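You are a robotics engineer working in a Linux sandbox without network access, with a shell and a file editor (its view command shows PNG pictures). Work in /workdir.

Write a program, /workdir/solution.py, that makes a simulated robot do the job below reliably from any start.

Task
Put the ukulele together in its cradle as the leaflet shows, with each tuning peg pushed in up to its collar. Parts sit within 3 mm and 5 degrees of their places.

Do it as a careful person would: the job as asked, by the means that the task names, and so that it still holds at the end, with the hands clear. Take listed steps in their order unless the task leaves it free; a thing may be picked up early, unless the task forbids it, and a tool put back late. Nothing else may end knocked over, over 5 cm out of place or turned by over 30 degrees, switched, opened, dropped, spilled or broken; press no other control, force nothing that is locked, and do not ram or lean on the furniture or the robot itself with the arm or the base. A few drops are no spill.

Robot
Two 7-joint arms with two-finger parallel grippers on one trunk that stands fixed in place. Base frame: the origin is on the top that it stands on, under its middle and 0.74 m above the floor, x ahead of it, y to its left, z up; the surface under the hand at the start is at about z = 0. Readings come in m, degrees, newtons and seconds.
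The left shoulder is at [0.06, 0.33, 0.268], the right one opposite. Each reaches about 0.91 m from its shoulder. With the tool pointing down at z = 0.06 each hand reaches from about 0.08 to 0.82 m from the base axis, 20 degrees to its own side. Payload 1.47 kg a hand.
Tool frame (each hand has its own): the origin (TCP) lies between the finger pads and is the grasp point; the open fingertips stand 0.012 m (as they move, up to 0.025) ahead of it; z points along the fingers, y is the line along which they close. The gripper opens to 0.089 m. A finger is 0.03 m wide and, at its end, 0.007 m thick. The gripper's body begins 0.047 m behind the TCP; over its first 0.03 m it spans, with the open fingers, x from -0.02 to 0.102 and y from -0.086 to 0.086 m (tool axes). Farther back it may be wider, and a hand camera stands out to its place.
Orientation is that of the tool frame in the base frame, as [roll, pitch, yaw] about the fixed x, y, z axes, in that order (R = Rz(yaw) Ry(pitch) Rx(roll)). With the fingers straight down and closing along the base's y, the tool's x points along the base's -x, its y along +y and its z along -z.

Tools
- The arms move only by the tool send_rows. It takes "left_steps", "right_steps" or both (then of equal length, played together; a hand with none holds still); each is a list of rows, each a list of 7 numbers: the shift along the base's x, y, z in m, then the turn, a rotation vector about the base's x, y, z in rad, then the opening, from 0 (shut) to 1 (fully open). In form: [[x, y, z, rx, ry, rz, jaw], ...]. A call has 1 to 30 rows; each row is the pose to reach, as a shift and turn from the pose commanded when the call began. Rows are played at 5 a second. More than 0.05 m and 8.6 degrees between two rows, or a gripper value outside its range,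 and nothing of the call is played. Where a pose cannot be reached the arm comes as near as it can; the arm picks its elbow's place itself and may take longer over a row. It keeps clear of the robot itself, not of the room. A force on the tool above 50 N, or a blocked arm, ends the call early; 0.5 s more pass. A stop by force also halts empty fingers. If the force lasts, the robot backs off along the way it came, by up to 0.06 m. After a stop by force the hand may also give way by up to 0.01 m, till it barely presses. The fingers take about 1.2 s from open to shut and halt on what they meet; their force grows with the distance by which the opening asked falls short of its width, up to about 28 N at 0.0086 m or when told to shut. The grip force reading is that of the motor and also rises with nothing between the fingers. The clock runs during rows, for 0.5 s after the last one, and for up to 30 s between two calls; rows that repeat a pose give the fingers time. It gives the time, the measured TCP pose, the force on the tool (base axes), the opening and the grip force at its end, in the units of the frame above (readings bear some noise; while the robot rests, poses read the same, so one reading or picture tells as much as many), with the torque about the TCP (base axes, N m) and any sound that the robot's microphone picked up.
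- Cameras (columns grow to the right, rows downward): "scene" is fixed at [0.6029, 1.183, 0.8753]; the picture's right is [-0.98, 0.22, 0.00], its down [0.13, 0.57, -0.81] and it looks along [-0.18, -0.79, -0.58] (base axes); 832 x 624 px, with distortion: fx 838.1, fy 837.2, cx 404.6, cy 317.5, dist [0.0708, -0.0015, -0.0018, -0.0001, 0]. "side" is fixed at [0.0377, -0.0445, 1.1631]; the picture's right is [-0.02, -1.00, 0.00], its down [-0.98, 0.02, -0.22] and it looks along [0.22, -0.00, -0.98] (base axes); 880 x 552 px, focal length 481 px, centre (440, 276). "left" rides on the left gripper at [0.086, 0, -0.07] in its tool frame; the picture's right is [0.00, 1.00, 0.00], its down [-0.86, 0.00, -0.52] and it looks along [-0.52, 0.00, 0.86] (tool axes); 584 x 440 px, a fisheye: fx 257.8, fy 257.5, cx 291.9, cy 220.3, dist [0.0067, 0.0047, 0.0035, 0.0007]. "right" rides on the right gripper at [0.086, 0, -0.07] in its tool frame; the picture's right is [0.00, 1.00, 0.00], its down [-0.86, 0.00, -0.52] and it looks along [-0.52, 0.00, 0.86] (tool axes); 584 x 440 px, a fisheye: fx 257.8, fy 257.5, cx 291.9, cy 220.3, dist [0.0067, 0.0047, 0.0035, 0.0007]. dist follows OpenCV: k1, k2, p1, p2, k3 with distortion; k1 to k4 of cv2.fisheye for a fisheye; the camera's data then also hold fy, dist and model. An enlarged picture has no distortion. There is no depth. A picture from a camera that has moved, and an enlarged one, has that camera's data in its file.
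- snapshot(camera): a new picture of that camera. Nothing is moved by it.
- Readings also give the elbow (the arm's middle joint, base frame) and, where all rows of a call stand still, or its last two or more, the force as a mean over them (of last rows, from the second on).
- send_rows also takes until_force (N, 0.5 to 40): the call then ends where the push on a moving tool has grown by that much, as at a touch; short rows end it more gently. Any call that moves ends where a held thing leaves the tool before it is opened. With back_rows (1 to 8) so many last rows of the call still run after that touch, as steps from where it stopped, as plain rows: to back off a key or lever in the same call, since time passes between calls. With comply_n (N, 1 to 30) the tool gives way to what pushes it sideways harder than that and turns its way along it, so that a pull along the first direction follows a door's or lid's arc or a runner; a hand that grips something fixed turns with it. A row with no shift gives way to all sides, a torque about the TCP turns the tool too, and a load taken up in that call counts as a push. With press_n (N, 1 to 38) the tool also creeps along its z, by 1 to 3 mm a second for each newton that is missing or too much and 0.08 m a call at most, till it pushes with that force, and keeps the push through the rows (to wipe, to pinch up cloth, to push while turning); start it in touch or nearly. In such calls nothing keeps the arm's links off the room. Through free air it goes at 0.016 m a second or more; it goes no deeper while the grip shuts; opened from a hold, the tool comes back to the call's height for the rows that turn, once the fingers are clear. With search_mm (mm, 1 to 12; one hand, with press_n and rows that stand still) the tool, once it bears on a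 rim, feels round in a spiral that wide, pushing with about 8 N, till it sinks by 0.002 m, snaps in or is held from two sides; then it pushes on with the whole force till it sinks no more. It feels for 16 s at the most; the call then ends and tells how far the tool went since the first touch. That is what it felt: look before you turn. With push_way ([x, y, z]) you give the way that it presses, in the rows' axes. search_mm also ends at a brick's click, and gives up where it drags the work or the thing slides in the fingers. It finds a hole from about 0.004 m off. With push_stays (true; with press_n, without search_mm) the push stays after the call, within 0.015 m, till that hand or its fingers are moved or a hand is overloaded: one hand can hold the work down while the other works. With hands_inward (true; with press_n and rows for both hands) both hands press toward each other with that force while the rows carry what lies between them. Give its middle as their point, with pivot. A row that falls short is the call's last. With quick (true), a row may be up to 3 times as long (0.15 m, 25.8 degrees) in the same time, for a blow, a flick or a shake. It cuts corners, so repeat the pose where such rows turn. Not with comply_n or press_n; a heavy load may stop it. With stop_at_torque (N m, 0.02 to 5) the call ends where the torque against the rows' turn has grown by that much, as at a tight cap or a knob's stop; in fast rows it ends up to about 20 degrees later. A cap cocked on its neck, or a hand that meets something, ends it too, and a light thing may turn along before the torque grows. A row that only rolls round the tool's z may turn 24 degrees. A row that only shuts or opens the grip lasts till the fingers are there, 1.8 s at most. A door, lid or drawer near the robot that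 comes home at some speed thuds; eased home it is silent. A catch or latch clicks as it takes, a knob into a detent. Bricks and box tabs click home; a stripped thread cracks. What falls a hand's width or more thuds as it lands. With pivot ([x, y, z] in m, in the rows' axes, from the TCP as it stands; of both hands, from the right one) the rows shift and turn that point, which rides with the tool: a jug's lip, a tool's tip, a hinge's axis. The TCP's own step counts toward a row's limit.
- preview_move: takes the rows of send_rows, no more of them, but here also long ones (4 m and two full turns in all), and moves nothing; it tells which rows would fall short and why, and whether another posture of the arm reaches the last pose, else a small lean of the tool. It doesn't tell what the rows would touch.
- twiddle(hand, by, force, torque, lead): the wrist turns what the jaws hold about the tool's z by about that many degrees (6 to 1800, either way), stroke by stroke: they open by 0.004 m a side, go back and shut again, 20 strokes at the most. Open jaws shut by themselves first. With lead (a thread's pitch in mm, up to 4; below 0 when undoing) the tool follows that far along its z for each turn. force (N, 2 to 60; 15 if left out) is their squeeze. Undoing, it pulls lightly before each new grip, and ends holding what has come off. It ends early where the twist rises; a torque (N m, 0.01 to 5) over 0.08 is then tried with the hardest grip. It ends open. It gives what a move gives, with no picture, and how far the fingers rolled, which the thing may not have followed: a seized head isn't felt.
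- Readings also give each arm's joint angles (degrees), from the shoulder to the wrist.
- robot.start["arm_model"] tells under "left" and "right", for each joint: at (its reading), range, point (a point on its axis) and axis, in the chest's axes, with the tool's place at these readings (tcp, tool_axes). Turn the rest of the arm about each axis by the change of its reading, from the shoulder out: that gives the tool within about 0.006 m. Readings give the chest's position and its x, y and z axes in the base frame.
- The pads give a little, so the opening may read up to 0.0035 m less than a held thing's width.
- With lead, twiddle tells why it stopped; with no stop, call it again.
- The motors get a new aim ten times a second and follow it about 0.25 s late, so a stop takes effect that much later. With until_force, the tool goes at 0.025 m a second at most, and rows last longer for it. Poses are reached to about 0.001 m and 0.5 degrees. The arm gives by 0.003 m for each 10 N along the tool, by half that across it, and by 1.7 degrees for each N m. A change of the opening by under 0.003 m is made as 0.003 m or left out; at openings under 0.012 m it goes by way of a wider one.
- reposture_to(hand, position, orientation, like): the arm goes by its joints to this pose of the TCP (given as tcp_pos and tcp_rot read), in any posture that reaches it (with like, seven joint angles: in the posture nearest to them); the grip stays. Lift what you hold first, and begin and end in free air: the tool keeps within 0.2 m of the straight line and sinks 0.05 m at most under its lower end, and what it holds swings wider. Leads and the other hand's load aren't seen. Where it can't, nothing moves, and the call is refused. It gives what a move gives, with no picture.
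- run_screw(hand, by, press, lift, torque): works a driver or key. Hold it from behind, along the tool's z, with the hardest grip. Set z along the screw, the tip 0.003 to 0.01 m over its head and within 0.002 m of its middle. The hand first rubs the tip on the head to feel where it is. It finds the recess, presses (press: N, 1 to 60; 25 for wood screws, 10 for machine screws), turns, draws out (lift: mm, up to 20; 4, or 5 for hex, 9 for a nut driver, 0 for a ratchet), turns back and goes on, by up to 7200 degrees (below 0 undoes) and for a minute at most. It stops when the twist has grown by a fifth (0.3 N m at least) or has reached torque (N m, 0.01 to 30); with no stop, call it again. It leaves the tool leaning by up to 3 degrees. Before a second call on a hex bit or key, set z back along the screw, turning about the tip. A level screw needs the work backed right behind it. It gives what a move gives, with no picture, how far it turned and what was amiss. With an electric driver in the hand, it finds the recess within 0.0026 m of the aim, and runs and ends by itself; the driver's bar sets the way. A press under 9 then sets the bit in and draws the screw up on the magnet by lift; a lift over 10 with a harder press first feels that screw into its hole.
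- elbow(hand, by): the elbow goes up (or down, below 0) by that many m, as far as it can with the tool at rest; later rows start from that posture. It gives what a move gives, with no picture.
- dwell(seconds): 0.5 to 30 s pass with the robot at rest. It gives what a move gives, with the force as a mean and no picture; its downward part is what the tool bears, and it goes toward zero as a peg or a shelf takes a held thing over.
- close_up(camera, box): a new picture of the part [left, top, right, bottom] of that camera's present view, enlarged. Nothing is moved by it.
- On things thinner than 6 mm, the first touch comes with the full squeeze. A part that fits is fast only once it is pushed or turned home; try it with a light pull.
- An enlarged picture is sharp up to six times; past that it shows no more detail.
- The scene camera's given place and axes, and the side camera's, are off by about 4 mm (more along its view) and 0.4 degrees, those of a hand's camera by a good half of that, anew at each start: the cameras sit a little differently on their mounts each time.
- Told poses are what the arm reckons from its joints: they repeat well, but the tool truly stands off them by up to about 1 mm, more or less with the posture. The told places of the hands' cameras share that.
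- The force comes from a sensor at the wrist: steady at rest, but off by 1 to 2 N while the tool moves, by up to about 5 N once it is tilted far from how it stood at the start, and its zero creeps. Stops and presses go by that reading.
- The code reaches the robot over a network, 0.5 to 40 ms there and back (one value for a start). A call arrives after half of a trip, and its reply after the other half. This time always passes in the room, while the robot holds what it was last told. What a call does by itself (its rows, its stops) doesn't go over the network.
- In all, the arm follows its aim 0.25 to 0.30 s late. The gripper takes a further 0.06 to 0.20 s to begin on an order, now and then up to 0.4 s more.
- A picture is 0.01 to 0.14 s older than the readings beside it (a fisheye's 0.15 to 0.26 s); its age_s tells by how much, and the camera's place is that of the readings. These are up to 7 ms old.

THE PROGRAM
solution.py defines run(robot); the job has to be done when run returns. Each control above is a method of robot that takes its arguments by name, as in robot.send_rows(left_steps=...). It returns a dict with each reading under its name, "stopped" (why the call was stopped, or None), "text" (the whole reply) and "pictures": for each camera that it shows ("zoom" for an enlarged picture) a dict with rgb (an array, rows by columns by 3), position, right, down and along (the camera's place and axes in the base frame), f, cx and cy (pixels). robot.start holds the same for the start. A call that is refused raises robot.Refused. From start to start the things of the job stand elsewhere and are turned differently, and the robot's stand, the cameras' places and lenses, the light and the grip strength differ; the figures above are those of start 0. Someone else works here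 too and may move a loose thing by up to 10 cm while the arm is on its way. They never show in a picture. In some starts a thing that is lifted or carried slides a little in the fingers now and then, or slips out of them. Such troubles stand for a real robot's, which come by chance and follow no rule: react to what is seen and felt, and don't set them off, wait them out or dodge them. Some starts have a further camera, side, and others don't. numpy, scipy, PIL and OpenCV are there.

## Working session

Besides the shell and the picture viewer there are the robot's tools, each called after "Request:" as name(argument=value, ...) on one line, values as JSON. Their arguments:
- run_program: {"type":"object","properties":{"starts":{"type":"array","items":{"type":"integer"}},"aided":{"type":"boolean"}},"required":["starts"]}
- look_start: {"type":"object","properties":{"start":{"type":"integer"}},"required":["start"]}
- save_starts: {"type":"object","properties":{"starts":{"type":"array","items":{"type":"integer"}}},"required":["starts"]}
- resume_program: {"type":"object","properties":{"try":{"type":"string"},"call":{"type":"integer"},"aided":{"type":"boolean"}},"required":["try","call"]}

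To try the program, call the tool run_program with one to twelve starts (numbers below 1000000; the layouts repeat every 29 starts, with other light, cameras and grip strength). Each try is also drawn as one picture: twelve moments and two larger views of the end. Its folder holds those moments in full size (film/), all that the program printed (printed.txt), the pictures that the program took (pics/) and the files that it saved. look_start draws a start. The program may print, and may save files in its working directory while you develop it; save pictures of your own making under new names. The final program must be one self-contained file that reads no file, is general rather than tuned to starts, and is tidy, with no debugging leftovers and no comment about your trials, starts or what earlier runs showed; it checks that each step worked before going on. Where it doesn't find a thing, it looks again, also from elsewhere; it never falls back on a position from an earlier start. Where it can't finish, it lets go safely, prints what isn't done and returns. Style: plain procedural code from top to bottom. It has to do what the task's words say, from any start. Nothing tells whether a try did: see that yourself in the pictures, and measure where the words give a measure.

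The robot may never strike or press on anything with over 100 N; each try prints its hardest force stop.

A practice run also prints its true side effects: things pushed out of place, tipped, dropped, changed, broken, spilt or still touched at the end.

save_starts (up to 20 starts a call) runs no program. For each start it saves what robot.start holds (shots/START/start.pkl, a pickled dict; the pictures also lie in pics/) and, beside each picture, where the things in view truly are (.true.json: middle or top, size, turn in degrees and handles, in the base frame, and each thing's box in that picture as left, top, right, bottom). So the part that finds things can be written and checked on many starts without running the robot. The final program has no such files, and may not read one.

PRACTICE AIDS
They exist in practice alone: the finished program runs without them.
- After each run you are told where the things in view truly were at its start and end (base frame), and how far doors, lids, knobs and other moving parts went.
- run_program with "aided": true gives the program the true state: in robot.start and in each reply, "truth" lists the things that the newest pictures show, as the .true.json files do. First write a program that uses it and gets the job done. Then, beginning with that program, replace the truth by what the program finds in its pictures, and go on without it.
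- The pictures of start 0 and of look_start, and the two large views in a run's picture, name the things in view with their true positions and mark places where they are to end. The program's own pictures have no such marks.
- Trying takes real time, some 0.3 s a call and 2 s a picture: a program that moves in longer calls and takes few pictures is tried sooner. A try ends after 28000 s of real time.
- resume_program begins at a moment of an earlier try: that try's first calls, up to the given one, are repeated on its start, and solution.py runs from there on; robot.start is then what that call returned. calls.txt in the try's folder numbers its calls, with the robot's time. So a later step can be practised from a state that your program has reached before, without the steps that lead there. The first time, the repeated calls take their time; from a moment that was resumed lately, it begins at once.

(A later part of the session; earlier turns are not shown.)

```bash
cd /workdir/src; cat e_arm.py f_room.py g_move.py
```

```text
# ---------------------------------------------------------------- the arms

UPPER_ARM = np.array([0.0525, 0.0, 0.293])
FOREARM = np.array([-0.0775, 0.0, 0.3425])
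WRIST_TO_TOOL = np.array([-0.076, 0.0, 0.247])
# How far the joints stay from both ends of their ranges; upper arm and hand are kept from leaning far back.
JOINT_MARGINS = np.array([(35, -35), (66, -4), (12, -12), (4, -10), (15, -15), (55, -4), (8, -8)])
FULL_OPENING = 89.0
POINTING_DOWN = np.diag([-1.0, 1.0, -1.0, 1.0])


def spins(axis, angles):
    """Rotation matrices about one axis, for many angles in rad."""
    matrices, (i, j) = np.tile(np.eye(3), (len(angles), 1, 1)), PLANES[axis]
    matrices[:, i, i] = matrices[:, j, j] = np.cos(angles)
    matrices[:, j, i] = np.sin(angles)
    matrices[:, i, j] = -matrices[:, j, i]
    return matrices


def wrapped(angles):
    return (angles + np.pi) % (2 * np.pi) - np.pi


def link_frames(arm, joints):
    """The axes and the origins of shoulder, forearm, wrist, hand and tool."""
    q = (np.atleast_2d(joints) * arm.signs * DEG).T
    shoulder = spins("z", q[0]) @ spins("y", q[1])
    upper = shoulder @ spins("z", q[2])
    fore = upper @ spins("y", q[3])
    rolled = fore @ spins("z", q[4])
    hand = rolled @ spins("y", q[5])
    elbow = arm.shoulder + upper @ UPPER_ARM
    wrist = elbow + fore @ FOREARM
    return ((shoulder, fore, rolled, hand, hand @ spins("z", q[6] + np.pi)),
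            (arm.shoulder[None], elbow, wrist, wrist, wrist + hand @ WRIST_TO_TOOL))


def tool_for(arm, joints):
    axes, places = link_frames(arm, joints)
    return np.r_[np.c_[axes[-1][0], places[-1][0]], [[0, 0, 0, 1]]]


def postures(arm, pose, spacing):
    """Sets of joint angles, in degrees, that put the tool at the pose."""
    q7 = np.arange(-172, 173, spacing) * DEG
    hand = pose[:3, :3] @ spins("z", -q7 - np.pi)
    reach = (pose[:3, 3] - arm.shoulder) @ hand - WRIST_TO_TOOL
    cosine = (norm(reach) ** 2 - UPPER_ARM @ UPPER_ARM - FOREARM @ FOREARM) / (2 * norm(UPPER_ARM) * norm(FOREARM))
    q4 = np.arccos(np.clip(cosine, -1, 1)) + np.arccos(unit(UPPER_ARM) @ unit(FOREARM))
    span = spins("y", -q4) @ UPPER_ARM + FOREARM
    sine = -reach[:, 1] / span[:, 0]
    keep = np.flatnonzero((np.abs(cosine) < 0.96) & (np.abs(sine) < 1))
    if not len(keep):
        return np.zeros((0, 7))
    q5 = np.concatenate([np.arcsin(sine[keep]), np.pi - np.arcsin(sine[keep])])
    q4, q7, hand, reach, span = (value[np.tile(keep, 2)] for value in (q4, q7, hand, reach, span))
    q6 = np.arctan2(span[:, 0] * np.cos(q5), span[:, 2]) - np.arctan2(reach[:, 0], reach[:, 2])
    upper = hand @ spins("y", -q6) @ spins("z", -q5) @ spins("y", -q4)
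    q1 = np.arctan2(upper[:, 1, 2], upper[:, 0, 2])
    q2 = np.arccos(np.clip(upper[:, 2, 2], -1, 1))
    q3 = np.arctan2(upper[:, 2, 1], -upper[:, 2, 0])
    joints = np.vstack([np.c_[q1, q2, q3, q4, q5, q6, q7], np.c_[q1 + np.pi, -q2, q3 + np.pi, q4, q5, q6, q7]])
    joints = wrapped(joints * arm.signs) / DEG
    return joints[np.all((joints > arm.limits[:, 0]) & (joints < arm.limits[:, 1]), axis=1)]


# ---------------------------------------------------------------- keeping clear

SAFE_HEIGHT = 0.105
# Balls (x, y, z, radius) that cover shoulder, forearm, wrist and hand of the right arm; the left is its mirror image.
LINK_BALLS = [np.array(balls) * MM for balls in (
    [(0, 0, 0, 60), (0, 80, 0, 62), (0, 65, 90, 58), (0, 0, 130, 55), (0, 0, 210, 60)],
    [(0, 0, 0, 58), (0, -80, 0, 55), (-78, -70, 70, 55), (-78, 0, 80, 52), (-78, 0, 140, 50), (-78, 0, 200, 48)],
    [(0, -50, -85, 42), (0, -60, 0, 48), (0, 0, 0, 50)],
    [(-76, 0, -23, 50), (-76, 0, 37, 48), (-76, 0, 87, 48), (-76, 0, 127, 50)])]


def fingertip(opening):
    """How far the fingertips stand ahead of the TCP, in mm; the fingers swing on links."""
    return np.sqrt(55 ** 2 - (opening / 2 - 9.035) ** 2) - 30.04


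@functools.lru_cache(maxsize=None)
def gripper_model(width, spare=0.0, margin=0.0):
    """The gripper in its tool frame, with the room its fingers sweep as they open from width by spare mm a side."""
    tip = max(fingertip(width), fingertip(width + 2 * spare)) + margin
    root, inner, outer = fingertip(width + 2 * spare) - 38, width / 2 - margin, width / 2 + spare + margin
    pieces = [solid(corners(both(15 + margin), (side * inner, side * (outer + 7)), (root, tip))
                    + corners(both(9 + margin), [side * (outer + 13)], (root, tip - 19)), False) for side in both(1)]
    pieces += [solid(corners(both(19), (side * inner, side * (outer + 17)), [root])
                     + corners(both(19), [side * (outer + 42)], (root - 23, -77))
                     + corners(both(19), [0], (-62, -77)), False) for side in both(1)]
    pieces += [solid(corners(both(20), both(47), [-47]) + corners(both(38), both(50), (-110, -150)), False),
               block((0, 104), both(16), (-125, -53), False), block((-55, 0), both(16), (-110, -72), False)]
    return model_of(pieces)


def stand_model(arms):
    """What is fixed of the robot: the camera pole with its foot and clamp, and the pedestals of the arms."""
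    pieces = [turned([(53, 0), (53, 45), (40, 85)], drawn=False), block((-80, 72), both(28), (85, 122), False),
              solid(circle(18, (0, 0, 120)) + circle(18, (-180, 0, 760)), False)]
    return model_of(pieces + [turned([(80, -5), (80, 270)], arm.shoulder * [1, 1, 0] / MM, drawn=False) for arm in arms])


def distance_to(model, points):
    """How far points in a model's frame lie outside its solids (a little less than the true distance)."""
    listed = points.reshape(-1, 3).T
    distances = [(planes[:, :3] @ listed + planes[:, 3:]).max(axis=0) for planes in model.solids]
    return np.min(distances, axis=0).reshape(points.shape[:-1])


def outside_box(kind, pose, points):
    planes = kind.model.box @ inv(pose)
    return (planes[:, :3] @ points.reshape(-1, 3).T + planes[:, 3:]).max(axis=0).reshape(points.shape[:-1])


def hand_balls(arm, opened=False):
    """Balls (centre and radius, in the tool frame) that cover the gripper and its load."""
    half = (FULL_OPENING if opened else arm.opening) / 2
    balls = [(85, 0, -75, 25), (50, 0, -100, 25), (-35, 0, -90, 25), (0, 0, -75, 45)]
    balls += [ball for side in both(1) for ball in ((0, side * (half + 16), -52, 30), (0, side * (half + 4), 0, 22))]
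    balls = np.array(balls) * MM
    if arm.load:
        points = apply(arm.hold, thinned(arm.load.kind.model.skin, 20 * MM))
        balls = np.vstack([balls, np.c_[points, np.full(len(points), 12 * MM)]])
    return balls


def all_balls(arm, joints, hand):
    """Centres, for each set of joints, and radii of the balls that cover the arm's links, then of the hand's."""
    groups = zip([*LINK_BALLS, hand], *link_frames(arm, joints))
    centres = [balls[:, :3] * [1, arm.signs[0], 1] @ turning.transpose(0, 2, 1) + place[:, None] for balls, turning, place in groups]
    return np.concatenate(centres, axis=1), np.vstack([*LINK_BALLS, hand])[:, 3]


def other_arm(cell, arm):
    return cell.arms[arm is cell.arms[0]]


def room_in_walls(cell, centres, radii, aloft):
    """How far balls are from the walls, the leaflet and the things on the table."""
    gaps = [centres[..., 2] - (0.065 if aloft else 0.025), cell.far[0] - centres[..., 0], centres[..., 1] - cell.near[1]]
    gaps += [distance_to(thing.kind.model, apply(inv(thing.pose), centres)) for thing in named(cell, "leaflet")]
    gaps += [outside_box(thing.kind, thing.pose, centres) - 0.01 for thing in named(cell, "body") + named(cell, "neck")]
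    return (np.min(gaps, axis=0) - radii).min(axis=1)


def room(cell, arm, joints, beside, aloft=False):
    """The clearance of the arm for each set of joints: from the robot itself, and from the room.

    beside lists postures of the other arm. Fingers and load count only where they have to stay aloft.
    """
    other, links = other_arm(cell, arm), slice(None if aloft else sum(map(len, LINK_BALLS)))
    centres, radii = all_balls(arm, joints, hand_balls(arm)[:None if aloft else 4])
    theirs, their_radii = all_balls(other, beside, hand_balls(other, opened=beside is other.parked))
    apart = cdist(theirs.reshape(-1, 3), centres.reshape(-1, 3)) - np.tile(their_radii, len(theirs))[:, None]
    robot = np.minimum(apart.min(axis=0).reshape(len(centres), -1) - 0.02, distance_to(cell.stand, centres))
    robot[:, :5] = 1
    robot[:, 11:] = np.minimum(robot[:, 11:], (norm(centres[:, 11:, None] - centres[:, None, :5]) - radii[:5]).min(axis=2))
    return np.array([(robot - radii).min(axis=1), room_in_walls(cell, centres[:, links], radii[links], aloft)])


def room_aloft(cell, arm, joints):
    return room(cell, arm, joints, other_arm(cell, arm).joints, True).min(axis=0)


def bend_between(first, second):
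    """How different two postures are, in degrees; near the upright, only the sum of joints 1 and 3 counts."""
    change = np.asarray(second) - first
    return norm(np.stack([change[..., 0] + change[..., 2], norm(change * [0.3, 1, 0.3, 1, 1, 1, 1])], axis=-1))


def best_posture(cell, arm, pose, like=None, beside=None, spacing=4):
    """The joint angles that reach the pose most comfortably, as (cost, joints); the cost is infinite if none do."""
    joints = postures(arm, pose, spacing)
    if not len(joints):
        return np.inf, None
    other = other_arm(cell, arm)
    robot, walls = room(cell, arm, joints, beside if beside is not None else other.joints if other.load else other.parked)
    # With its forearm rolled over, the arm swings its elbow out by itself, so it needs room for that.
    for rolled in joints[:, 4] > 125, joints[:, 4] < -125:
        walls[rolled] = walls[rolled].min(initial=1)
    clear = np.minimum(robot, walls)
    cost = np.abs(joints[:, [2, 4]]).sum(axis=1) / 120 + np.maximum(0, joints[:, 3] - 125) / 25
    cost += 3 * (np.abs(joints[:, 4]) > 100) + np.maximum(0, np.abs(joints[:, [2, 6]]) - [50, 145]).sum(axis=1) / 30
    cost += np.where(clear < 0.002, np.inf, np.maximum(0, 1.7 - clear / 0.025) ** 2)
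    best = np.argmin(cost if like is None else cost + bend_between(like, joints) / 20)
    return cost[best], joints[best]


def way_cost(cell, arm, start, end):
    """What it costs to go straight from one set of joint angles to another; infinite if the way is not clear."""
    clear = room_aloft(cell, arm, np.linspace(start, end, 4 + int(np.abs(end - start).max() / 5)))
    if clear.min() < min(0.015, clear[0] - 0.003, clear[-1] - 0.003):
        return np.inf
    return 1 + np.abs(end - start).max() / 180 + 60 * max(0, min(0.04, clear[0], clear[-1]) - clear.min())


# ---------------------------------------------------------------- moving and looking

CAMERA_AXES = np.array([[0, 1, 0], [-0.856, 0, -0.517], [-0.517, 0, 0.856]])
CAMERA_PLACE = np.array([0.086, 0.0, -0.07])
WIDE_BOX = [157, 0, 427, 270]
TUCKED = np.array([110, -9, -90, 55, 0, 90, 0.0])
# How far off and how high above the work a watching hand may stand, and how far it then leans.
WATCH_POSTS = [(0.1, 0.08, 25), (0.14, 0.08, 35), (0.12, 0.13, 20), (0.18, 0.12, 35), (0.12, 0.22, 5), (0.2, 0.22, 20)]


def take_readings(cell, reply):
    for arm in cell.arms:
        arm.tool = shift(*reply[arm.name + "_tcp_pos"])
        arm.tool[:3, :3] = Rotation.from_euler("xyz", reply[arm.name + "_tcp_rot"], degrees=True).as_matrix()
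        arm.joints = np.array(reply[arm.name + "_joint angles"], float)
        arm.force = np.array(reply[arm.name + "_wrist_force"], float)
        arm.opening = reply[arm.name + "_opening"] / MM
        # The joints move in small steps, so the readings scatter about the pose that was commanded.
        scatter = np.clip(0.75 * step_between(arm.tool, arm.aim), *both(spread(0.5, 0.15)))
        arm.aim = nudged(arm.tool, scatter)
    for arm in cell.arms:
        if arm.load:
            arm.load.pose = arm.tool @ arm.hold
            if arm.opening < arm.least_opening:
                lost, arm.load = arm.load, None
                lost.strayed = True
                raise RuntimeError(f"the {lost.name} slipped out of the fingers")
    return reply.get("stopped")


def send(cell, arm, steps, other_steps=None, **options):
    """Play steps, each a shift and turn from the commanded pose; tells why they were stopped, if they were."""
    for each, its_steps in (arm, steps), (other_arm(cell, arm), other_steps):
        if its_steps is not None:
            options[each.name + "_steps"] = [[*map(float, step), float(each.jaw / FULL_OPENING)] for step in its_steps]
            each.aim = nudged(each.aim, its_steps[-1])
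    return take_readings(cell, cell.robot.send_rows(**options))


def glide(cell, arm, pose, pace=25.0, **options):
    """Move straight to a pose, by pace mm a row."""
    distance, angle = gap(arm.aim, pose)
    count = int(np.clip(np.ceil(max(distance / pace, angle / 6)), 1, 28))
    shares = np.minimum(np.arange(1, count + 3) / count, 1)
    return send(cell, arm, np.outer(shares, step_between(arm.aim, pose)), **options)


def balk(cell, arm, pose, message):
    """Give up the present attempt; later plans keep away from this pose, and from the one in which the other hand waits."""
    waiting = [(each, each.tool) for each in cell.arms if each.load and each is not arm]
    cell.balked += [(each, shift(z=-0.04) @ tool, (100, 35)) for each, tool in [(arm, pose), *waiting]]
    raise RuntimeError(f"the {arm.name} arm {message}")


def balks_at(cell, arm, tool):
    return sum(hand is arm and np.all(np.less(gap(tool, pose), extent)) for hand, pose, extent in cell.balked)


def move(cell, arm, pose, pace=25.0):
    stopped = glide(cell, arm, pose, pace)
    if stopped or max(gap(arm.tool, pose)) > 4:
        balk(cell, arm, pose, f"did not arrive: {stopped}")


def set_jaw(cell, arm, opening):
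    arm.jaw = min(opening, FULL_OPENING)
    send(cell, arm, np.zeros((3, 6)))


def raised(arm, pose):
    """The pose lifted until hand and load pass over all that lies on the table."""
    balls = hand_balls(arm)
    return shift(z=max(0, SAFE_HEIGHT - np.min(apply(pose, balls[:, :3])[:, 2] - balls[:, 3]))) @ pose


def looking(x, y, z, heading, lean=0):
    """The tool pointing down at a place, with its camera looking toward the heading."""
    return shift(x, y, z) @ turn("z", heading) @ turn("y", -lean) @ POINTING_DOWN


def route(cell, arm, goal):
    """The sets of joint angles by way of which the arm reaches the goal in the clear."""
    if way_cost(cell, arm, arm.joints, goal) < 3:
        return [goal]
    for count in 2, 6, 12, 24:
        stops, size = [arm.joints, goal, arm.resting], (30 * count, 7)
        for end in arm.joints, goal:
            around = np.clip(cell.chance.normal(end, 8 + count, size), *arm.limits.T)
            stops += list(around[np.argsort(-room_aloft(cell, arm, around))[:count]])
        ends = np.where(cell.chance.random(size) < cell.chance.random((size[0], 1)), arm.joints, goal)
        between = ends + (arm.resting - ends) * np.clip(cell.chance.uniform(-0.5, 1.3, size), 0, 1)
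        stops += list(between[room_aloft(cell, arm, between) > 0.03][:5 * count])
        costs = np.zeros((len(stops), len(stops)))
        for i, j in itertools.combinations(range(len(stops)), 2):
            costs[i, j] = way_cost(cell, arm, stops[i], stops[j])
        following = shortest_path(costs, directed=False, indices=1, return_predecessors=True)[1]
        way = [following[0]]
        while way[-1] > 1:
            way.append(following[way[-1]])
        if way[-1] == 1:
            return [stops[i] for i in way]
    cell.first_out = other_arm(cell, arm)
    balk(cell, arm, tool_for(arm, goal), "has no clear way")


def swing(cell, arm, goal, halvings=3):
    """Go straight to a set of joint angles, in legs that are short enough for reposture_to."""
    pose, places = tool_for(arm, goal), link_frames(arm, np.linspace(arm.joints, goal, 20))[1][-1]
    strays = norm(places - np.linspace(places[0], places[-1], 20)).max()
    if strays < 0.15 and places[[0, -1], 2].min() - places[:, 2].min() < 0.035:
        angles = Rotation.from_matrix(pose[:3, :3]).as_euler("xyz", degrees=True)
        with contextlib.suppress(cell.robot.Refused):
            reply = cell.robot.reposture_to(hand=arm.name, position=places[-1].tolist(),
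                                            orientation=angles.tolist(), like=goal.tolist())
            arm.aim = pose
            if take_readings(cell, reply) or bend_between(arm.joints, goal) > 40:
                raise RuntimeError(f"the {arm.name} arm did not keep to its way")
            return
    if not halvings:
        return move(cell, arm, pose)
    swing(cell, arm, (arm.joints + goal) / 2, halvings - 1)
    swing(cell, arm, goal, halvings - 1)


def fly(cell, arm, goal):
    """Go to a set of joint angles, over the top of everything on the table."""
    if gap(arm.tool, raised(arm, arm.tool))[0] > 3:
        glide(cell, arm, raised(arm, arm.tool))
    if gap(arm.tool, raised(arm, arm.tool))[0] > 50:
        balk(cell, arm, arm.tool, "cannot rise")
    for stop in route(cell, arm, goal):
        cell.first_out = arm
        swing(cell, arm, stop)
    take_readings(cell, cell.robot.dwell(seconds=0.5))


def travel(cell, arm, pose, like=None):
    """Take the tool to a pose, coming from above."""
    comfort, joints = best_posture(cell, arm, raised(arm, pose), like, other_arm(cell, arm).joints, 0.5)
    if comfort == np.inf:
        balk(cell, arm, pose, "cannot reach")
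    if np.abs(joints - arm.joints).max() > 35 or norm((pose - arm.tool)[:2, 3]) > 0.04:
        fly(cell, arm, joints)
    move(cell, arm, pose)


def make_way_for(cell, thing):
    """Choose how the arms are parked: an arm turns its shoulder away from a thing that is close to its pedestal."""
    for arm in cell.arms:
        arm.parked = TUCKED if norm((centre_of(thing) - arm.shoulder)[:2]) < 0.19 else arm.resting


def park(cell, arm):
    """Raise an arm out of the other's way."""
    if np.abs(arm.joints - arm.parked).max() > 5:
        fly(cell, arm, arm.parked)
    if arm.jaw < FULL_OPENING and not arm.load:
        set_jaw(cell, arm, FULL_OPENING)


def watch(cell, arm, points, working):
    """Put a free hand where its camera sees the points across the other hand's line of sight; tells if it could.

    working is the posture toward which the other arm is going to move meanwhile.
    """
    worker, middle, options = other_arm(cell, arm), points.mean(axis=0), []
    screens = [(gripper_model(round(worker.opening), 0, 2), worker.tool), *screens_for(cell, worker.load)]
    for heading, (distance, height, lean) in itertools.product(range(0, 360, 20), WATCH_POSTS):
        pose = shift(*middle) @ turn("z", heading) @ looking(-distance, 0, height, 0, lean)
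        cost, joints = best_posture(cell, arm, pose, beside=[worker.joints, working])
        if cost < 4 and room(cell, arm, joints, [worker.joints, working], True).min() > 0.02:
            hidden = hidden_by(screens, apply(pose, CAMERA_PLACE), points).mean()
            aslant = abs(unit(pose[:2, 0]) @ worker.tool[:2, 0] + 0.3)
            options.append((cost / 3 + 5 * (hidden + distance + height) + aslant, joints))
    for _, joints in by_cost(options):
        if way_cost(cell, arm, arm.joints, joints) < 3:
            fly(cell, arm, joints)
            return True
    return False


def picture(cell, arm, points=None):
    """An undistorted view from a hand's camera: a wide one, or one enlarged to hold the points."""
    box = WIDE_BOX
    if points is not None:
        rays = unit((apply(inv(arm.tool), points) - CAMERA_PLACE) @ CAMERA_AXES.T)
        spots = [292, 220] + 258 * np.arccos(rays[:, 2:]) * unit(rays[:, :2])
        low, high = np.clip([spots.min(axis=0), spots.max(axis=0)], [110, 0], [474, 370])
        half = np.clip(np.max(high - low) / 2 + 14, 45, 165)
        middle = np.clip((low + high) / 2, half, np.subtract([584, 440], half + 0.01))
        box = [*map(float, middle - half), *map(float, middle + half)]
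    shot = cell.robot.close_up(camera=arm.name, box=box)["pictures"]["zoom"]
    told = shift(*shot["position"])
    told[:3, :3] = Rotation.from_matrix(np.c_[shot["right"], shot["down"], shot["along"]]).as_matrix()
    image = cv2.GaussianBlur(np.asarray(shot["rgb"], np.float32), (0, 0), 0.7)
    if points is None:
        arm.table = table_tint(image)
    return Record(arm=arm, told=told, pose=told @ arm.mount, f=shot["f"], centre=np.array([shot["cx"], shot["cy"]]) - 0.5,
                  image=image, table=arm.table, grain=4.0, open=np.ones(image.shape[:2], np.float32), fields={},
                  screens=[(gripper_model(round(each.opening), 0, 2), each.tool) for each in cell.arms])
```

```bash
cd /workdir/src; cat h_survey.py i_plan.py
```

```text
# ---------------------------------------------------------------- the survey

LOOKOUTS = {"left": [(0.42, 0.1, 180), (0.24, 0.08, 150), (0.3, 0.14, 60), (0.42, 0.42, 180)],
            "right": [(0.45, -0.12, 180), (0.24, -0.1, 210), (0.17, -0.06, 100), (0.52, -0.34, 180), (0.3, -0.42, 160)]}


def named(cell, name):
    return [thing for thing in cell.things if thing.name == name and not thing.strayed]


def screens_for(cell, *subjects):
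    """The models and poses of all known things but the subjects."""
    screens = [(thing.kind.model, thing.pose) for thing in cell.things
               if not thing.strayed and all(thing is not each for each in subjects)]
    return screens + [(CRADLE, body.home @ shift_mm(z=-1.5)) for body in named(cell, "body") if body.home is not None]


def centre_of(thing):
    return apply(thing.pose, thing.kind.middle)


def levelled(pose, height):
    return shift(*pose[:2, 3], height) @ turn("z", np.arctan2(pose[1, 0], pose[0, 0]) / DEG)


def table_shows(views, points):
    """For each view and point, how much the picture looks like bare table there; not a number if it is out of view."""
    shares = []
    for view in views:
        spots = pixels(view, points)
        alike = likeness(view, colours_at(view.image, spots[None])[0], TABLE)
        shares.append(np.where(in_picture(view, spots) & (spots[:, 1] < 0.93 * len(view.image)), alike, np.nan))
    return np.array(shares)


def shown_bare(views, points):
    return np.nan_to_num(table_shows(views, points)).max(axis=0) >= 0.4


def measure_table(cell):
    """Note the bare parts of the table and its extent; walls stand along its far and right edges."""
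    grid = np.array(corners(np.arange(-0.2, 1.0, 0.01), np.arange(-0.9, 0.9, 0.01), [0]))
    shares = table_shows(cell.views, grid)
    bare = np.nansum(shares, axis=0) > 0.3 * np.isfinite(shares).sum(axis=0)
    bare = cv2.morphologyEx(bare.reshape(120, 180).astype(np.uint8), cv2.MORPH_OPEN, np.ones((5, 5))).ravel() > 0
    cell.near, cell.far = np.percentile(grid[bare, :2], [0.3, 99.7], axis=0)
    cell.bare = grid[np.all(np.isnan(shares), axis=0) < (np.nan_to_num(shares).max(axis=0) > 0.5) & bare]


def sweep(cell):
    """Take fresh views of the whole table."""
    cell.views = []
    for arm in cell.arms:
        park(cell, other_arm(cell, arm))
        for x, y, heading in LOOKOUTS[arm.name]:
            travel(cell, arm, looking(x, y, 0.42, heading))
            cell.views.append(picture(cell, arm))


def circle_over(cell, arms, points):
    """Views of the points from three sides, taken by whichever of the arms gets there best."""
    tours = []
    for arm in arms:
        stops = []
        for side in (60, 180, 300):
            options = []
            for veer, x, y in itertools.product((0, -25, 25), *[(0, -0.05, 0.05, -0.14, 0.14)] * 2):
                pose = looking(*points.mean(axis=0)[:2] + (x, y), 0.26, side + veer)
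                options.append((best_posture(cell, arm, pose)[0] + abs(veer) / 50 + 20 * np.hypot(x, y), pose))
            stops.append(cheapest(options))
        tours.append((sum(cost for cost, _ in stops), arm, stops))
    _, arm, stops = cheapest(tours)
    park(cell, other_arm(cell, arm))
    del cell.views[sum(map(len, LOOKOUTS.values())):-9]
    for _, pose in stops:
        travel(cell, arm, pose)
        cell.views.append(picture(cell, arm, points))
    return cell.views[-len(stops):]


def calibrate_cameras(cell, body):
    for arm in cell.arms[::-1]:
        views = circle_over(cell, [arm], apply(body.pose, body.kind.hull))
        arm.mount, seen = calibrate(BODY_ON_PLATE, body.pose, views)
        body.pose = body.home = levelled(seen, body.pose[2, 3])
        for view in cell.views:
            view.pose = view.told @ view.arm.mount
        score = edge_score(BODY_ON_PLATE, seen, views)
        dbg("calibrated", arm.name, score, pstr(arm.mount), pstr(seen))
        if score < 0.6:
            raise RuntimeError("the body is not where it seemed to be")


def could_rest(cell, kind, pose, screens, leeway=0.01):
    """Whether a thing could lie so: on the table or on something known, but not inside it or the robot's stand."""
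    middle, aloft = apply(pose, kind.middle), lowest(kind, pose) > 0.03
    barred = [(cell.stand, np.eye(4))] + [(each.kind.model, each.pose) for each in named(cell, "leaflet")]
    nearest, nearest_barred = (min((distance_to(model, apply(inv(place), middle)) for model, place in group), default=1)
                               for group in (screens, barred))
    on_table = np.all((cell.near < middle[:2]) & (middle[:2] < cell.far))
    return on_table and -leeway < nearest < (0.03 if aloft else np.inf) and nearest_barred > (0.03 if aloft else 0.002)


def find(cell, things, views, fallen=False, least=0.35):
    """Give each of some like things a place where the views show such a thing; doubtful places get a closer look."""
    first, kind, screens = things[0], things[0].kind, screens_for(cell, *things)

    def rated(score, pose):
        return 0.1 * min(misses_at(cell, first.name, apply(pose, kind.middle)), 2.5) - score, pose

    found = search(kind, views, screens, fallen)
    found, checked = by_cost(rated(score, pose) for score, pose in found if could_rest(cell, kind, pose, screens)), []
    dbg("found", first.name, [(round(float(-cost), 2), (apply(pose, kind.middle) / MM).round().tolist()) for cost, pose in found[:len(things) + 2]])
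    for cost, pose in found[:len(things) + 3]:
        if first.host and -0.6 < cost < -0.15 and sum(other < -0.6 for other, _ in checked) < len(things):
            with contextlib.suppress(RuntimeError):
                close = circle_over(cell, cell.arms, apply(pose, kind.hull))
                seen = resting_pose(kind, pose, close, screens)
                credit = 1 if could_rest(cell, kind, seen.pose, screens, 0) and views_of(apply(seen.pose, kind.middle), close, screens) else 0.6
                cost, pose = rated(credit * seen.score * colour_score(kind, seen.pose, close) ** 0.2, seen.pose)
                dbg("closer", seen.score, -cost, pstr(pose))
                dbg_show("closer", close, kind.model, pose, screens)
        if all(norm(apply(pose - other, kind.middle)) > 0.01 for _, other in checked):
            checked.append((cost, pose))
    for thing, (cost, pose) in zip(things, by_cost(checked)):
        if -cost > least:
            thing.pose, thing.strayed = pose if thing.host else levelled(pose, kind.lies[0][2, 3]), False
            guess = guess_of(kind.model, thing.pose, spread(2, 3) if thing.host else spread((3, 3, 0.2), (0.1, 0.1, 2)))
            thing.pose = fit([guess], views_of(centre_of(thing), views, ())[:5] or views, screens, 3)[0].pose


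def survey(cell):
    """Look over the whole table, calibrate the hand cameras on the body, and note where everything lies."""
    sweep(cell)
    measure_table(cell)
    dbg("table", cell.near, cell.far)
    for name in KINDS:
        things, views = [thing for thing in cell.things if thing.name == name], cell.views
        for rack in named(cell, "rack") if name == "peg" else ():
            views = circle_over(cell, cell.arms, apply(rack.pose, rack.kind.hull * 1.3))
            find(cell, [rack], views, least=0.2)
        find(cell, things, views, least=0.35 if things[0].host else 0.2)
        if name == "body":
            calibrate_cameras(cell, *things)


def find_again(cell, thing):
    """Look for a thing where it was last, then round about, then all over the table; it may lie on the ukulele."""
    if thing.pose is not None:
        around = centre_of(thing) * [1, 1, 0] + corners(both(0.12), both(0.12), [0])
        views = circle_over(cell, cell.arms, around)
        seen, = refit([guess_of(thing.kind.model, thing.pose, spread(3, 4))], views, screens_for(cell, thing))
        dbg("still there?", seen.score, gap(seen.pose, thing.pose))
        if seen.score > SURE + 0.1 * misses_at(cell, thing.name, centre_of(thing)):
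            thing.pose, thing.strayed = seen.pose, False
        else:
            find(cell, [thing], views, fallen=True, least=SURE)
    if thing.strayed:
        sweep(cell)
        find(cell, [thing], list(cell.views), fallen=True)
    if thing.strayed:
        raise RuntimeError(f"the {thing.name} is nowhere to be seen")


def miss(cell, thing, message):
    """Note that a thing is not where it was thought to be, and give up the present attempt."""
    thing.strayed = True
    cell.misses.append((thing.name, centre_of(thing)))
    raise RuntimeError(message)


def misses_at(cell, name, point):
    return sum(other == name and norm(place - point) < 0.015 for other, place in cell.misses)


# ---------------------------------------------------------------- choosing a grip

FIRM_BITE, FINGER_LENGTH = 3.5, 38
MEETING_PLACE = 0.38, 0.0, 0.2
ALOFT = 0.15


def pinch(x, z, width, face, cover, handicap=0.0, ends=False, roll=0, lean=45, aside=15):
    """A place to pinch a part (mm, degrees) across its sides or its ends, from above once it has toppled by roll.

    Given are the half length and half height of the faces there, the least share of them
    that the fingers must cover, and how far the fingers may lean and stand aside.
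    """
    return Record(pose=shift_mm(x, 0, z) @ turn("x", roll) @ turn("z", 90 * ends), width=width, face=face, cover=cover,
                  handicap=handicap, makeshift=ends or handicap > 3.5, toppled=bool(roll),
                  lean=min(lean, 15) if roll else lean, aside=0 if roll else aside)


def bar_pinches(length, width):
    """A bar is best held by its sides; a pinch at one end leaves room for the other hand."""
    pinches = [pinch(0, -8, width, (18, 8), 0.2)]
    for x in both(19 if length < 60 else 30):
        pinches += [pinch(x, -8, width, (9, 8), 0.3, 1.2, aside=5), pinch(x, -8, width, (9, 8), 0.5, roll=180),
                    pinch(x, -8, 16, (9, width / 2), 0.7, roll=90)]
    return pinches + [pinch(0, -8, length, (width / 2, 8), 0.25, 1.5, ends=True, lean=90)] * (length < 60)


PINCHES = {
    "brace": bar_pinches(128, 10),
    "neck": [*(pinch(x, -5, 44.3 - 0.046 * x, (16, 5), 0.4, abs(x - 130) / 8) for x in (130, 105, 155)),
             pinch(208, -15.4, 56.1, (16, 9), 0.6, 4, lean=15, aside=0), pinch(208, -15.4, 56.1, (16, 9), 0.6, roll=180),
             *(pinch(208, -15.4, 18.2, (16, 28), 0.2, roll=roll) for roll in (90, 270))],
    "soundboard": [pinch(-51.65, 3.2, 62.2, (2, 3.2), 0.8, lean=0, aside=5),
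                   pinch(91.5, -3, 56.5, (12, 3), 0.8, 2, ends=True, lean=0, aside=0),
                   pinch(91.5, -1.3, 56.5, (12, 2), 0.6, ends=True, roll=180, lean=0)],
    "rosette": [pinch(0, -3, 57.8, (3, 3), 0.8, aside=5), pinch(0, -1.5, 57.8, (3, 1.5), 0.7, 3, lean=0, aside=0),
                pinch(0, -7.5, 45, (3, 2.5), 0.6, roll=180)],
    "bridge": [*(pinch(x, -4.5, 24, (16, 4.5), 0.3, abs(x) / 14) for x in (0, 20, -20)),
               *(pinch(0, -4.5, 72, (12, 4.5), 0.4, 1.5, ends=True, roll=roll) for roll in (0, 180)),
               *(pinch(x, -4.5, 24, (12, 4.5), 0.4, roll=180) for x in both(24)),
               *(pinch(x, -4.5, 9, (12, 12), 0.3, roll=90) for x in both(24))],
    "saddle": bar_pinches(39, 4),
    "string guide": bar_pinches(36, 6),
    "fretboard": [*(pinch(x, -2.7, 40.7 - 0.048 * x, (16, 2.7), 0.5, abs(x) / 25) for x in (0, 30, -30, 60, -60)),
                  *(pinch(x, -2.7, 40.7 - 0.048 * x, (16, 2.7), 0.5, abs(x) / 20 - 2, roll=180) for x in (40, -40, 75, -75))],
    "peg": [pinch(-19.5, 0, 21, (6, 4), 0.6, aside=10), pinch(-0.8, 0, 54.5, (3, 3), 0.6, 2, ends=True, lean=90, aside=12),
            pinch(-18.5, 0, 9.1, (6, 6.5), 0.4, roll=90)],
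}


@functools.lru_cache(maxsize=None)
def grips_for(name):
    """All ways to hold a part: the pose of the tool in the part's frame, the width, and how poor the hold is."""
    grips = []
    for each in PINCHES[name]:
        face = np.array(corners(np.linspace(*both(each.face[0]), 13), [0], np.linspace(*both(each.face[1]), 17)))
        leans, asides = range(-each.lean, each.lean + 1, 15), range(-each.aside, each.aside + 1, 5)
        for side, lean, aside in itertools.product((0, 180), leans, asides):
            axes = turn("z", side) @ turn("y", lean) @ POINTING_DOWN
            across, _, along = apply(inv(axes), face).T
            there = distance_to(KINDS[name].model, apply(each.pose, face * MM)) < each.width / 2 * MM
            for depth in np.linspace(along.min(), along.max(), 9)[2:] + 0.01:
                cover = np.mean(there & (np.abs(across - aside) < 15) & (along < depth))
                if cover > each.cover * there.mean() and depth - along.min() < FINGER_LENGTH:
                    tool = each.pose @ axes @ shift_mm(aside, 0, depth - fingertip(each.width))
                    cost = each.handicap + 3 * (1 - cover) + 0.006 * aside ** 2 + 0.02 * abs(aside)
                    cost += 3 * max(0, FIRM_BITE - depth + along.min()) ** 3
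                    grips.append(altered(each, tool=tool, cost=cost))
    return sorted(grips, key=lambda grip: grip.cost)


def obstacles_near(cell, thing, pose):
    """Points on everything that the gripper could meet as it comes down to the thing at the pose."""
    points = [apply(place, model.skin) for model, place in screens_for(cell, thing)]
    points += [apply(arm.tool, gripper_model(round(arm.opening)).skin) for arm in cell.arms if arm.load]
    points, top = np.vstack([cell.stand.skin, *points]), apply(pose, thing.kind.hull)[:, 2].max()
    away = outside_box(thing.kind, pose, points)
    roof = points[(away < 0.05) & (points[:, 2] > top + 0.01) & (points[:, 2] < SAFE_HEIGHT)]
    under = [roof - np.outer(share * (roof[:, 2] - top), UP) for share in (0.5, 1)]
    return np.vstack([points[away < 0.03], thinned(np.vstack([points[away < 0.2], *under]), 9 * MM)])


def crowding(cell, obstacles, tool, width, spare):
    """What it costs that things are near the gripper at this pose; infinite if it would touch one.

    The robot may refuse a pose in which the gripper, were it wide open, would come close to a pedestal.
    """
    gripper = gripper_model(width, spare)
    hull = apply(tool, gripper.hull)
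    floor = hull[:, 2].min() / MM
    if floor < 0.3 or hull[:, 0].max() > cell.far[0] - 0.01 or hull[:, 1].min() < cell.near[1] + 0.01:
        return np.inf
    near = obstacles[np.all((obstacles > hull.min(axis=0) - 0.01) & (obstacles < hull.max(axis=0) + 0.01), axis=1)]
    clear = distance_to(gripper, apply(inv(tool), near)).min(initial=1) / MM
    wide = cdist(apply(tool, gripper_model(FULL_OPENING).hull)[:, :2], [arm.shoulder[:2] for arm in cell.arms]).min()
    cost = 0.25 * max(0, 3 - clear) ** 2 + 0.03 * max(0, 10 - clear) + 0.15 * max(0, 3 - floor) + 7 * (wide < 0.064)
    return cost if clear > 0.6 else np.inf


def clutter(cell, tool, width, spare):
    """The share of the fingers' room that no picture shows to be empty."""
    spots = corners(np.linspace(-16, 16, 7), [side * (width / 2 + spare + out) for side in both(1) for out in (2, 8)],
                    [fingertip(width) - 2])
    return np.mean(~shown_bare(cell.views, apply(tool, np.array(spots) * MM)))


def tilt_of(tool):
    """How far the tool leans from pointing down; high above the table, it may lie level at no cost."""
    return max(0, np.arccos(np.clip(-tool[2, 2], -1, 1)) / DEG - 90 * (tool[2, 3] > ALOFT))


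def comfort(cell, arm, tool, lead_in=np.zeros(3)):
    """The best posture, as (cost, joints), for a tool pose that is reached from above and then along the lead-in.

    High above the table, it is reached along the fingers.
    """
    cost, joints = best_posture(cell, arm, tool)
    before, lead_in = joints, 0.09 * tool[:3, 2] if tool[2, 3] > ALOFT else lead_in
    for height in np.linspace(0, max(0.08, 0.145 - tool[2, 3]), 3)[0 if lead_in.any() else 1:]:
        if cost < np.inf:
            after, (strain, before) = before, best_posture(cell, arm, shift(*height * UP - lead_in) @ tool, before)
            cost = max(cost, strain) if strain < np.inf and bend_between(before, after) < 45 else np.inf
    return cost + 4 * balks_at(cell, arm, tool) + 0.4 * np.any(np.greater(gap(arm.tool, tool), (120, 20))), joints


def rough_comfort(cell, arm, tool, known):
    """The cost of a tool pose's best posture, remembered in known for all poses that are much the same."""
    key = arm.name, *np.round(tool[:3] * [8, 8, 8, 60]).ravel()
    if key not in known:
        known[key] = best_posture(cell, arm, tool)[0]
    return known[key]


def plan_grip(cell, thing, onward=lambda arm, grip, limit: (0, True), rocks=(0,)):
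    """The cheapest way to pick the thing up, or None; if it is narrow, the fingers may rock it by one of some angles.

    onward(arm, grip, limit) gives the cost and the particulars of what follows, if that costs less than limit.
    """
    obstacles, known, options = obstacles_near(cell, thing, thing.pose), {}, []
    twins = [rolled(thing.kind, np.eye(4), rock) @ twin for rock in rocks for twin in thing.kind.twins]
    for twin, grip in itertools.product(twins, [grip for grip in grips_for(thing.name) if grip.width <= 16 or 0 in rocks]):
        tool = thing.pose @ twin @ grip.tool
        for arm in [arm for arm in cell.arms if not arm.load and tilt_of(tool) < 50]:
            cost = grip.cost + (tilt_of(tool) / 25) ** 2
            options.append((cost + rough_comfort(cell, arm, tool, known), cost, arm, grip, twin, tool))
    best = Record(cost=18, arm=None)
    for rough, cost, arm, grip, twin, tool in by_cost(options):
        if rough >= best.cost:
            break
        near, spare = min((crowding(cell, obstacles, tool, grip.width + 4, spare - 2) + handicap, spare)
                          for spare, handicap in ((4.5, 0), (2, 1)))
        rest, goal = onward(arm, grip, best.cost - rough - near) if rough + near < best.cost else (0, None)
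        if goal:
            strain, joints = comfort(cell, arm, tool)
            cost += strain + near + rest + 2 * clutter(cell, tool, grip.width, spare) ** 0.5 * (tool[2, 3] < SAFE_HEIGHT)
            if cost < best.cost:
                best = Record(cost=cost, arm=arm, grip=grip, twin=twin, tool=tool, joints=joints,
                              jaw=grip.width + 2 * spare, goal=goal)
    return best if best.arm else None


def to_places(cell, thing, places, seated=False):
    """An onward step for plan_grip: to bring the thing to one of the places, each (handicap, pose).

    To be seated it should not be hidden by the fingers, and a peg needs room for the other hand to back it.
    """
    known, goals, nearby, backings, backed = {}, {}, {}, {}, seated and thing.name == "peg"

    def goal_at(arm, grip, pose):
        spot, tool = tuple(np.round(apply(pose, thing.kind.middle), 2)), pose @ grip.tool
        if spot not in nearby:
            nearby[spot] = obstacles_near(cell, thing, pose)
        goal = Record(cost=crowding(cell, nearby[spot], tool, grip.width, 3), pose=pose, tool=tool, seated=seated)
        if goal.cost < np.inf:
            strain, goal.joints = comfort(cell, arm, tool, backed * 0.04 * way_in(thing))
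            goal.cost += strain
        if goal.cost < np.inf and backed:
            key = arm.name, *np.round(goal.joints / 5)
            if key not in backings:
                backings[key] = stance(cell, other_arm(cell, arm), far_faces(cell, thing), goal.joints, nearby[spot])[0]
            goal.cost += 0.55 * backings[key] - 0.8
        return goal

    def onward(arm, grip, limit):
        best = None
        for number, (handicap, pose) in enumerate(places):
            tilt, key = tilt_of(pose @ grip.tool), (arm.name, id(grip), number)
            cost = handicap + min((tilt / 15) ** 2, 3 + tilt / 45) + 5 * (seated and grip.makeshift)
            if tilt < 50 and cost < limit and cost + rough_comfort(cell, arm, pose @ grip.tool, known) < limit:
                if key not in goals:
                    goals[key] = goal_at(arm, grip, pose)
                if cost + goals[key].cost < limit:
                    limit, best = cost + goals[key].cost, goals[key]
        return limit, best

    return onward


def to_other_hand(cell, thing):
    """An onward step for plan_grip: to hold out a toppled thing, so that the other hand can take it from its top."""
    offers = {}
    for arm in cell.arms:
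        places = []
        for roll, heading in itertools.product((45, 90), range(0, 360, 360 // max(2, len(thing.kind.twins)))):
            pose = shift(*MEETING_PLACE) @ turn("x", roll * np.sign(arm.shoulder[1])) @ turn("z", heading)
            taking = min(best_posture(cell, other_arm(cell, arm), pose @ side @ POINTING_DOWN)[0] for side in TWO_WAYS)
            places.append((taking / 3, pose @ shift(*-thing.kind.middle)))
        offers[arm.name] = to_places(cell, thing, places)
    return lambda arm, grip, limit: offers[arm.name](arm, grip, limit) if grip.toppled else (limit, None)


def seats_of(thing, above=0):
    host = thing.host.pose if thing.host.fitted else final_pose(thing.host)
    return [(0, shift_mm(z=above) @ host @ thing.seat @ twin) for twin in thing.kind.twins]


def way_in(thing):
    return (thing.host.pose @ thing.seat)[:3, 0] if thing.name == "peg" else -UP


def seating_of(cell, thing):
    """The onward step that seats a thing, and for each arm the grip that does it best, as (cost, arm, grip)."""
    seating = Record(onward=to_places(cell, thing, seats_of(thing, thing.drop), seated=True), best=[])
    for arm in cell.arms:
        best = 14, arm, None
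        for grip in grips_for(thing.name):
            rest, goal = seating.onward(arm, grip, best[0] - grip.cost - 0.3)
            best = (grip.cost + rest, arm, grip) if goal else best
        seating.best += [best] if best[2] else []
    if not seating.best:
        raise RuntimeError(f"no arm can get at the seat of the {thing.name}")
    return seating


def free_places(cell, thing, grips):
    """Poses in which the thing would stand upright on bare table, away from all else, ready for one of the grips."""
    taken = [apply(pose, thinned(model.skin, 0.01)) for model, pose in screens_for(cell, thing)]
    taken += [apply(final_pose(part), thinned(part.kind.model.skin, 0.01)) for part in cell.parts]
    spots = cell.bare[np.all(np.round(cell.bare[:, :2] * 100) % 2 == 0, axis=1)]
    radius = thing.kind.size / 2 + 0.02
    bareness = KDTree(cell.bare).query_ball_point(spots, radius, return_length=True) / (np.pi * (radius * 100) ** 2)
    clear = KDTree(np.vstack(taken)[:, :2]).query(spots[:, :2])[0] - thing.kind.size / 2
    cost = 30 * np.maximum(0, 0.95 - bareness) + 100 * np.maximum(0, 0.04 - clear) + 30 * np.maximum(0, 0.16 - spots[:, 0])
    places = []
    for _, arm, _ in 2 * grips:
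        best = np.argmin(cost + ((norm(spots - arm.shoulder * [1, 1, 0]) - 0.38) / 0.2) ** 2 + norm(spots - centre_of(thing)))
        for heading in range(0, 360, 30):
            pose = lying_flat(thing.kind, shift(*spots[best]) @ turn("z", heading) @ shift(*-thing.kind.middle))
            poses = [pose @ twin for twin in thing.kind.twins[:4]]
            onward = min(rest + comfort(cell, each, pose @ grip.tool)[0] if tilt_of(pose @ grip.tool) < 50 else np.inf
                         for pose in poses for rest, each, grip in grips)
            places += [(cost[best] + onward - cheapest(grips)[0], pose) for pose in poses]
        cost[norm(spots - spots[best]) < 0.08] = np.inf
    return places


def final_pose(thing):
    return final_pose(thing.host) @ thing.seat if thing.host else thing.home
```

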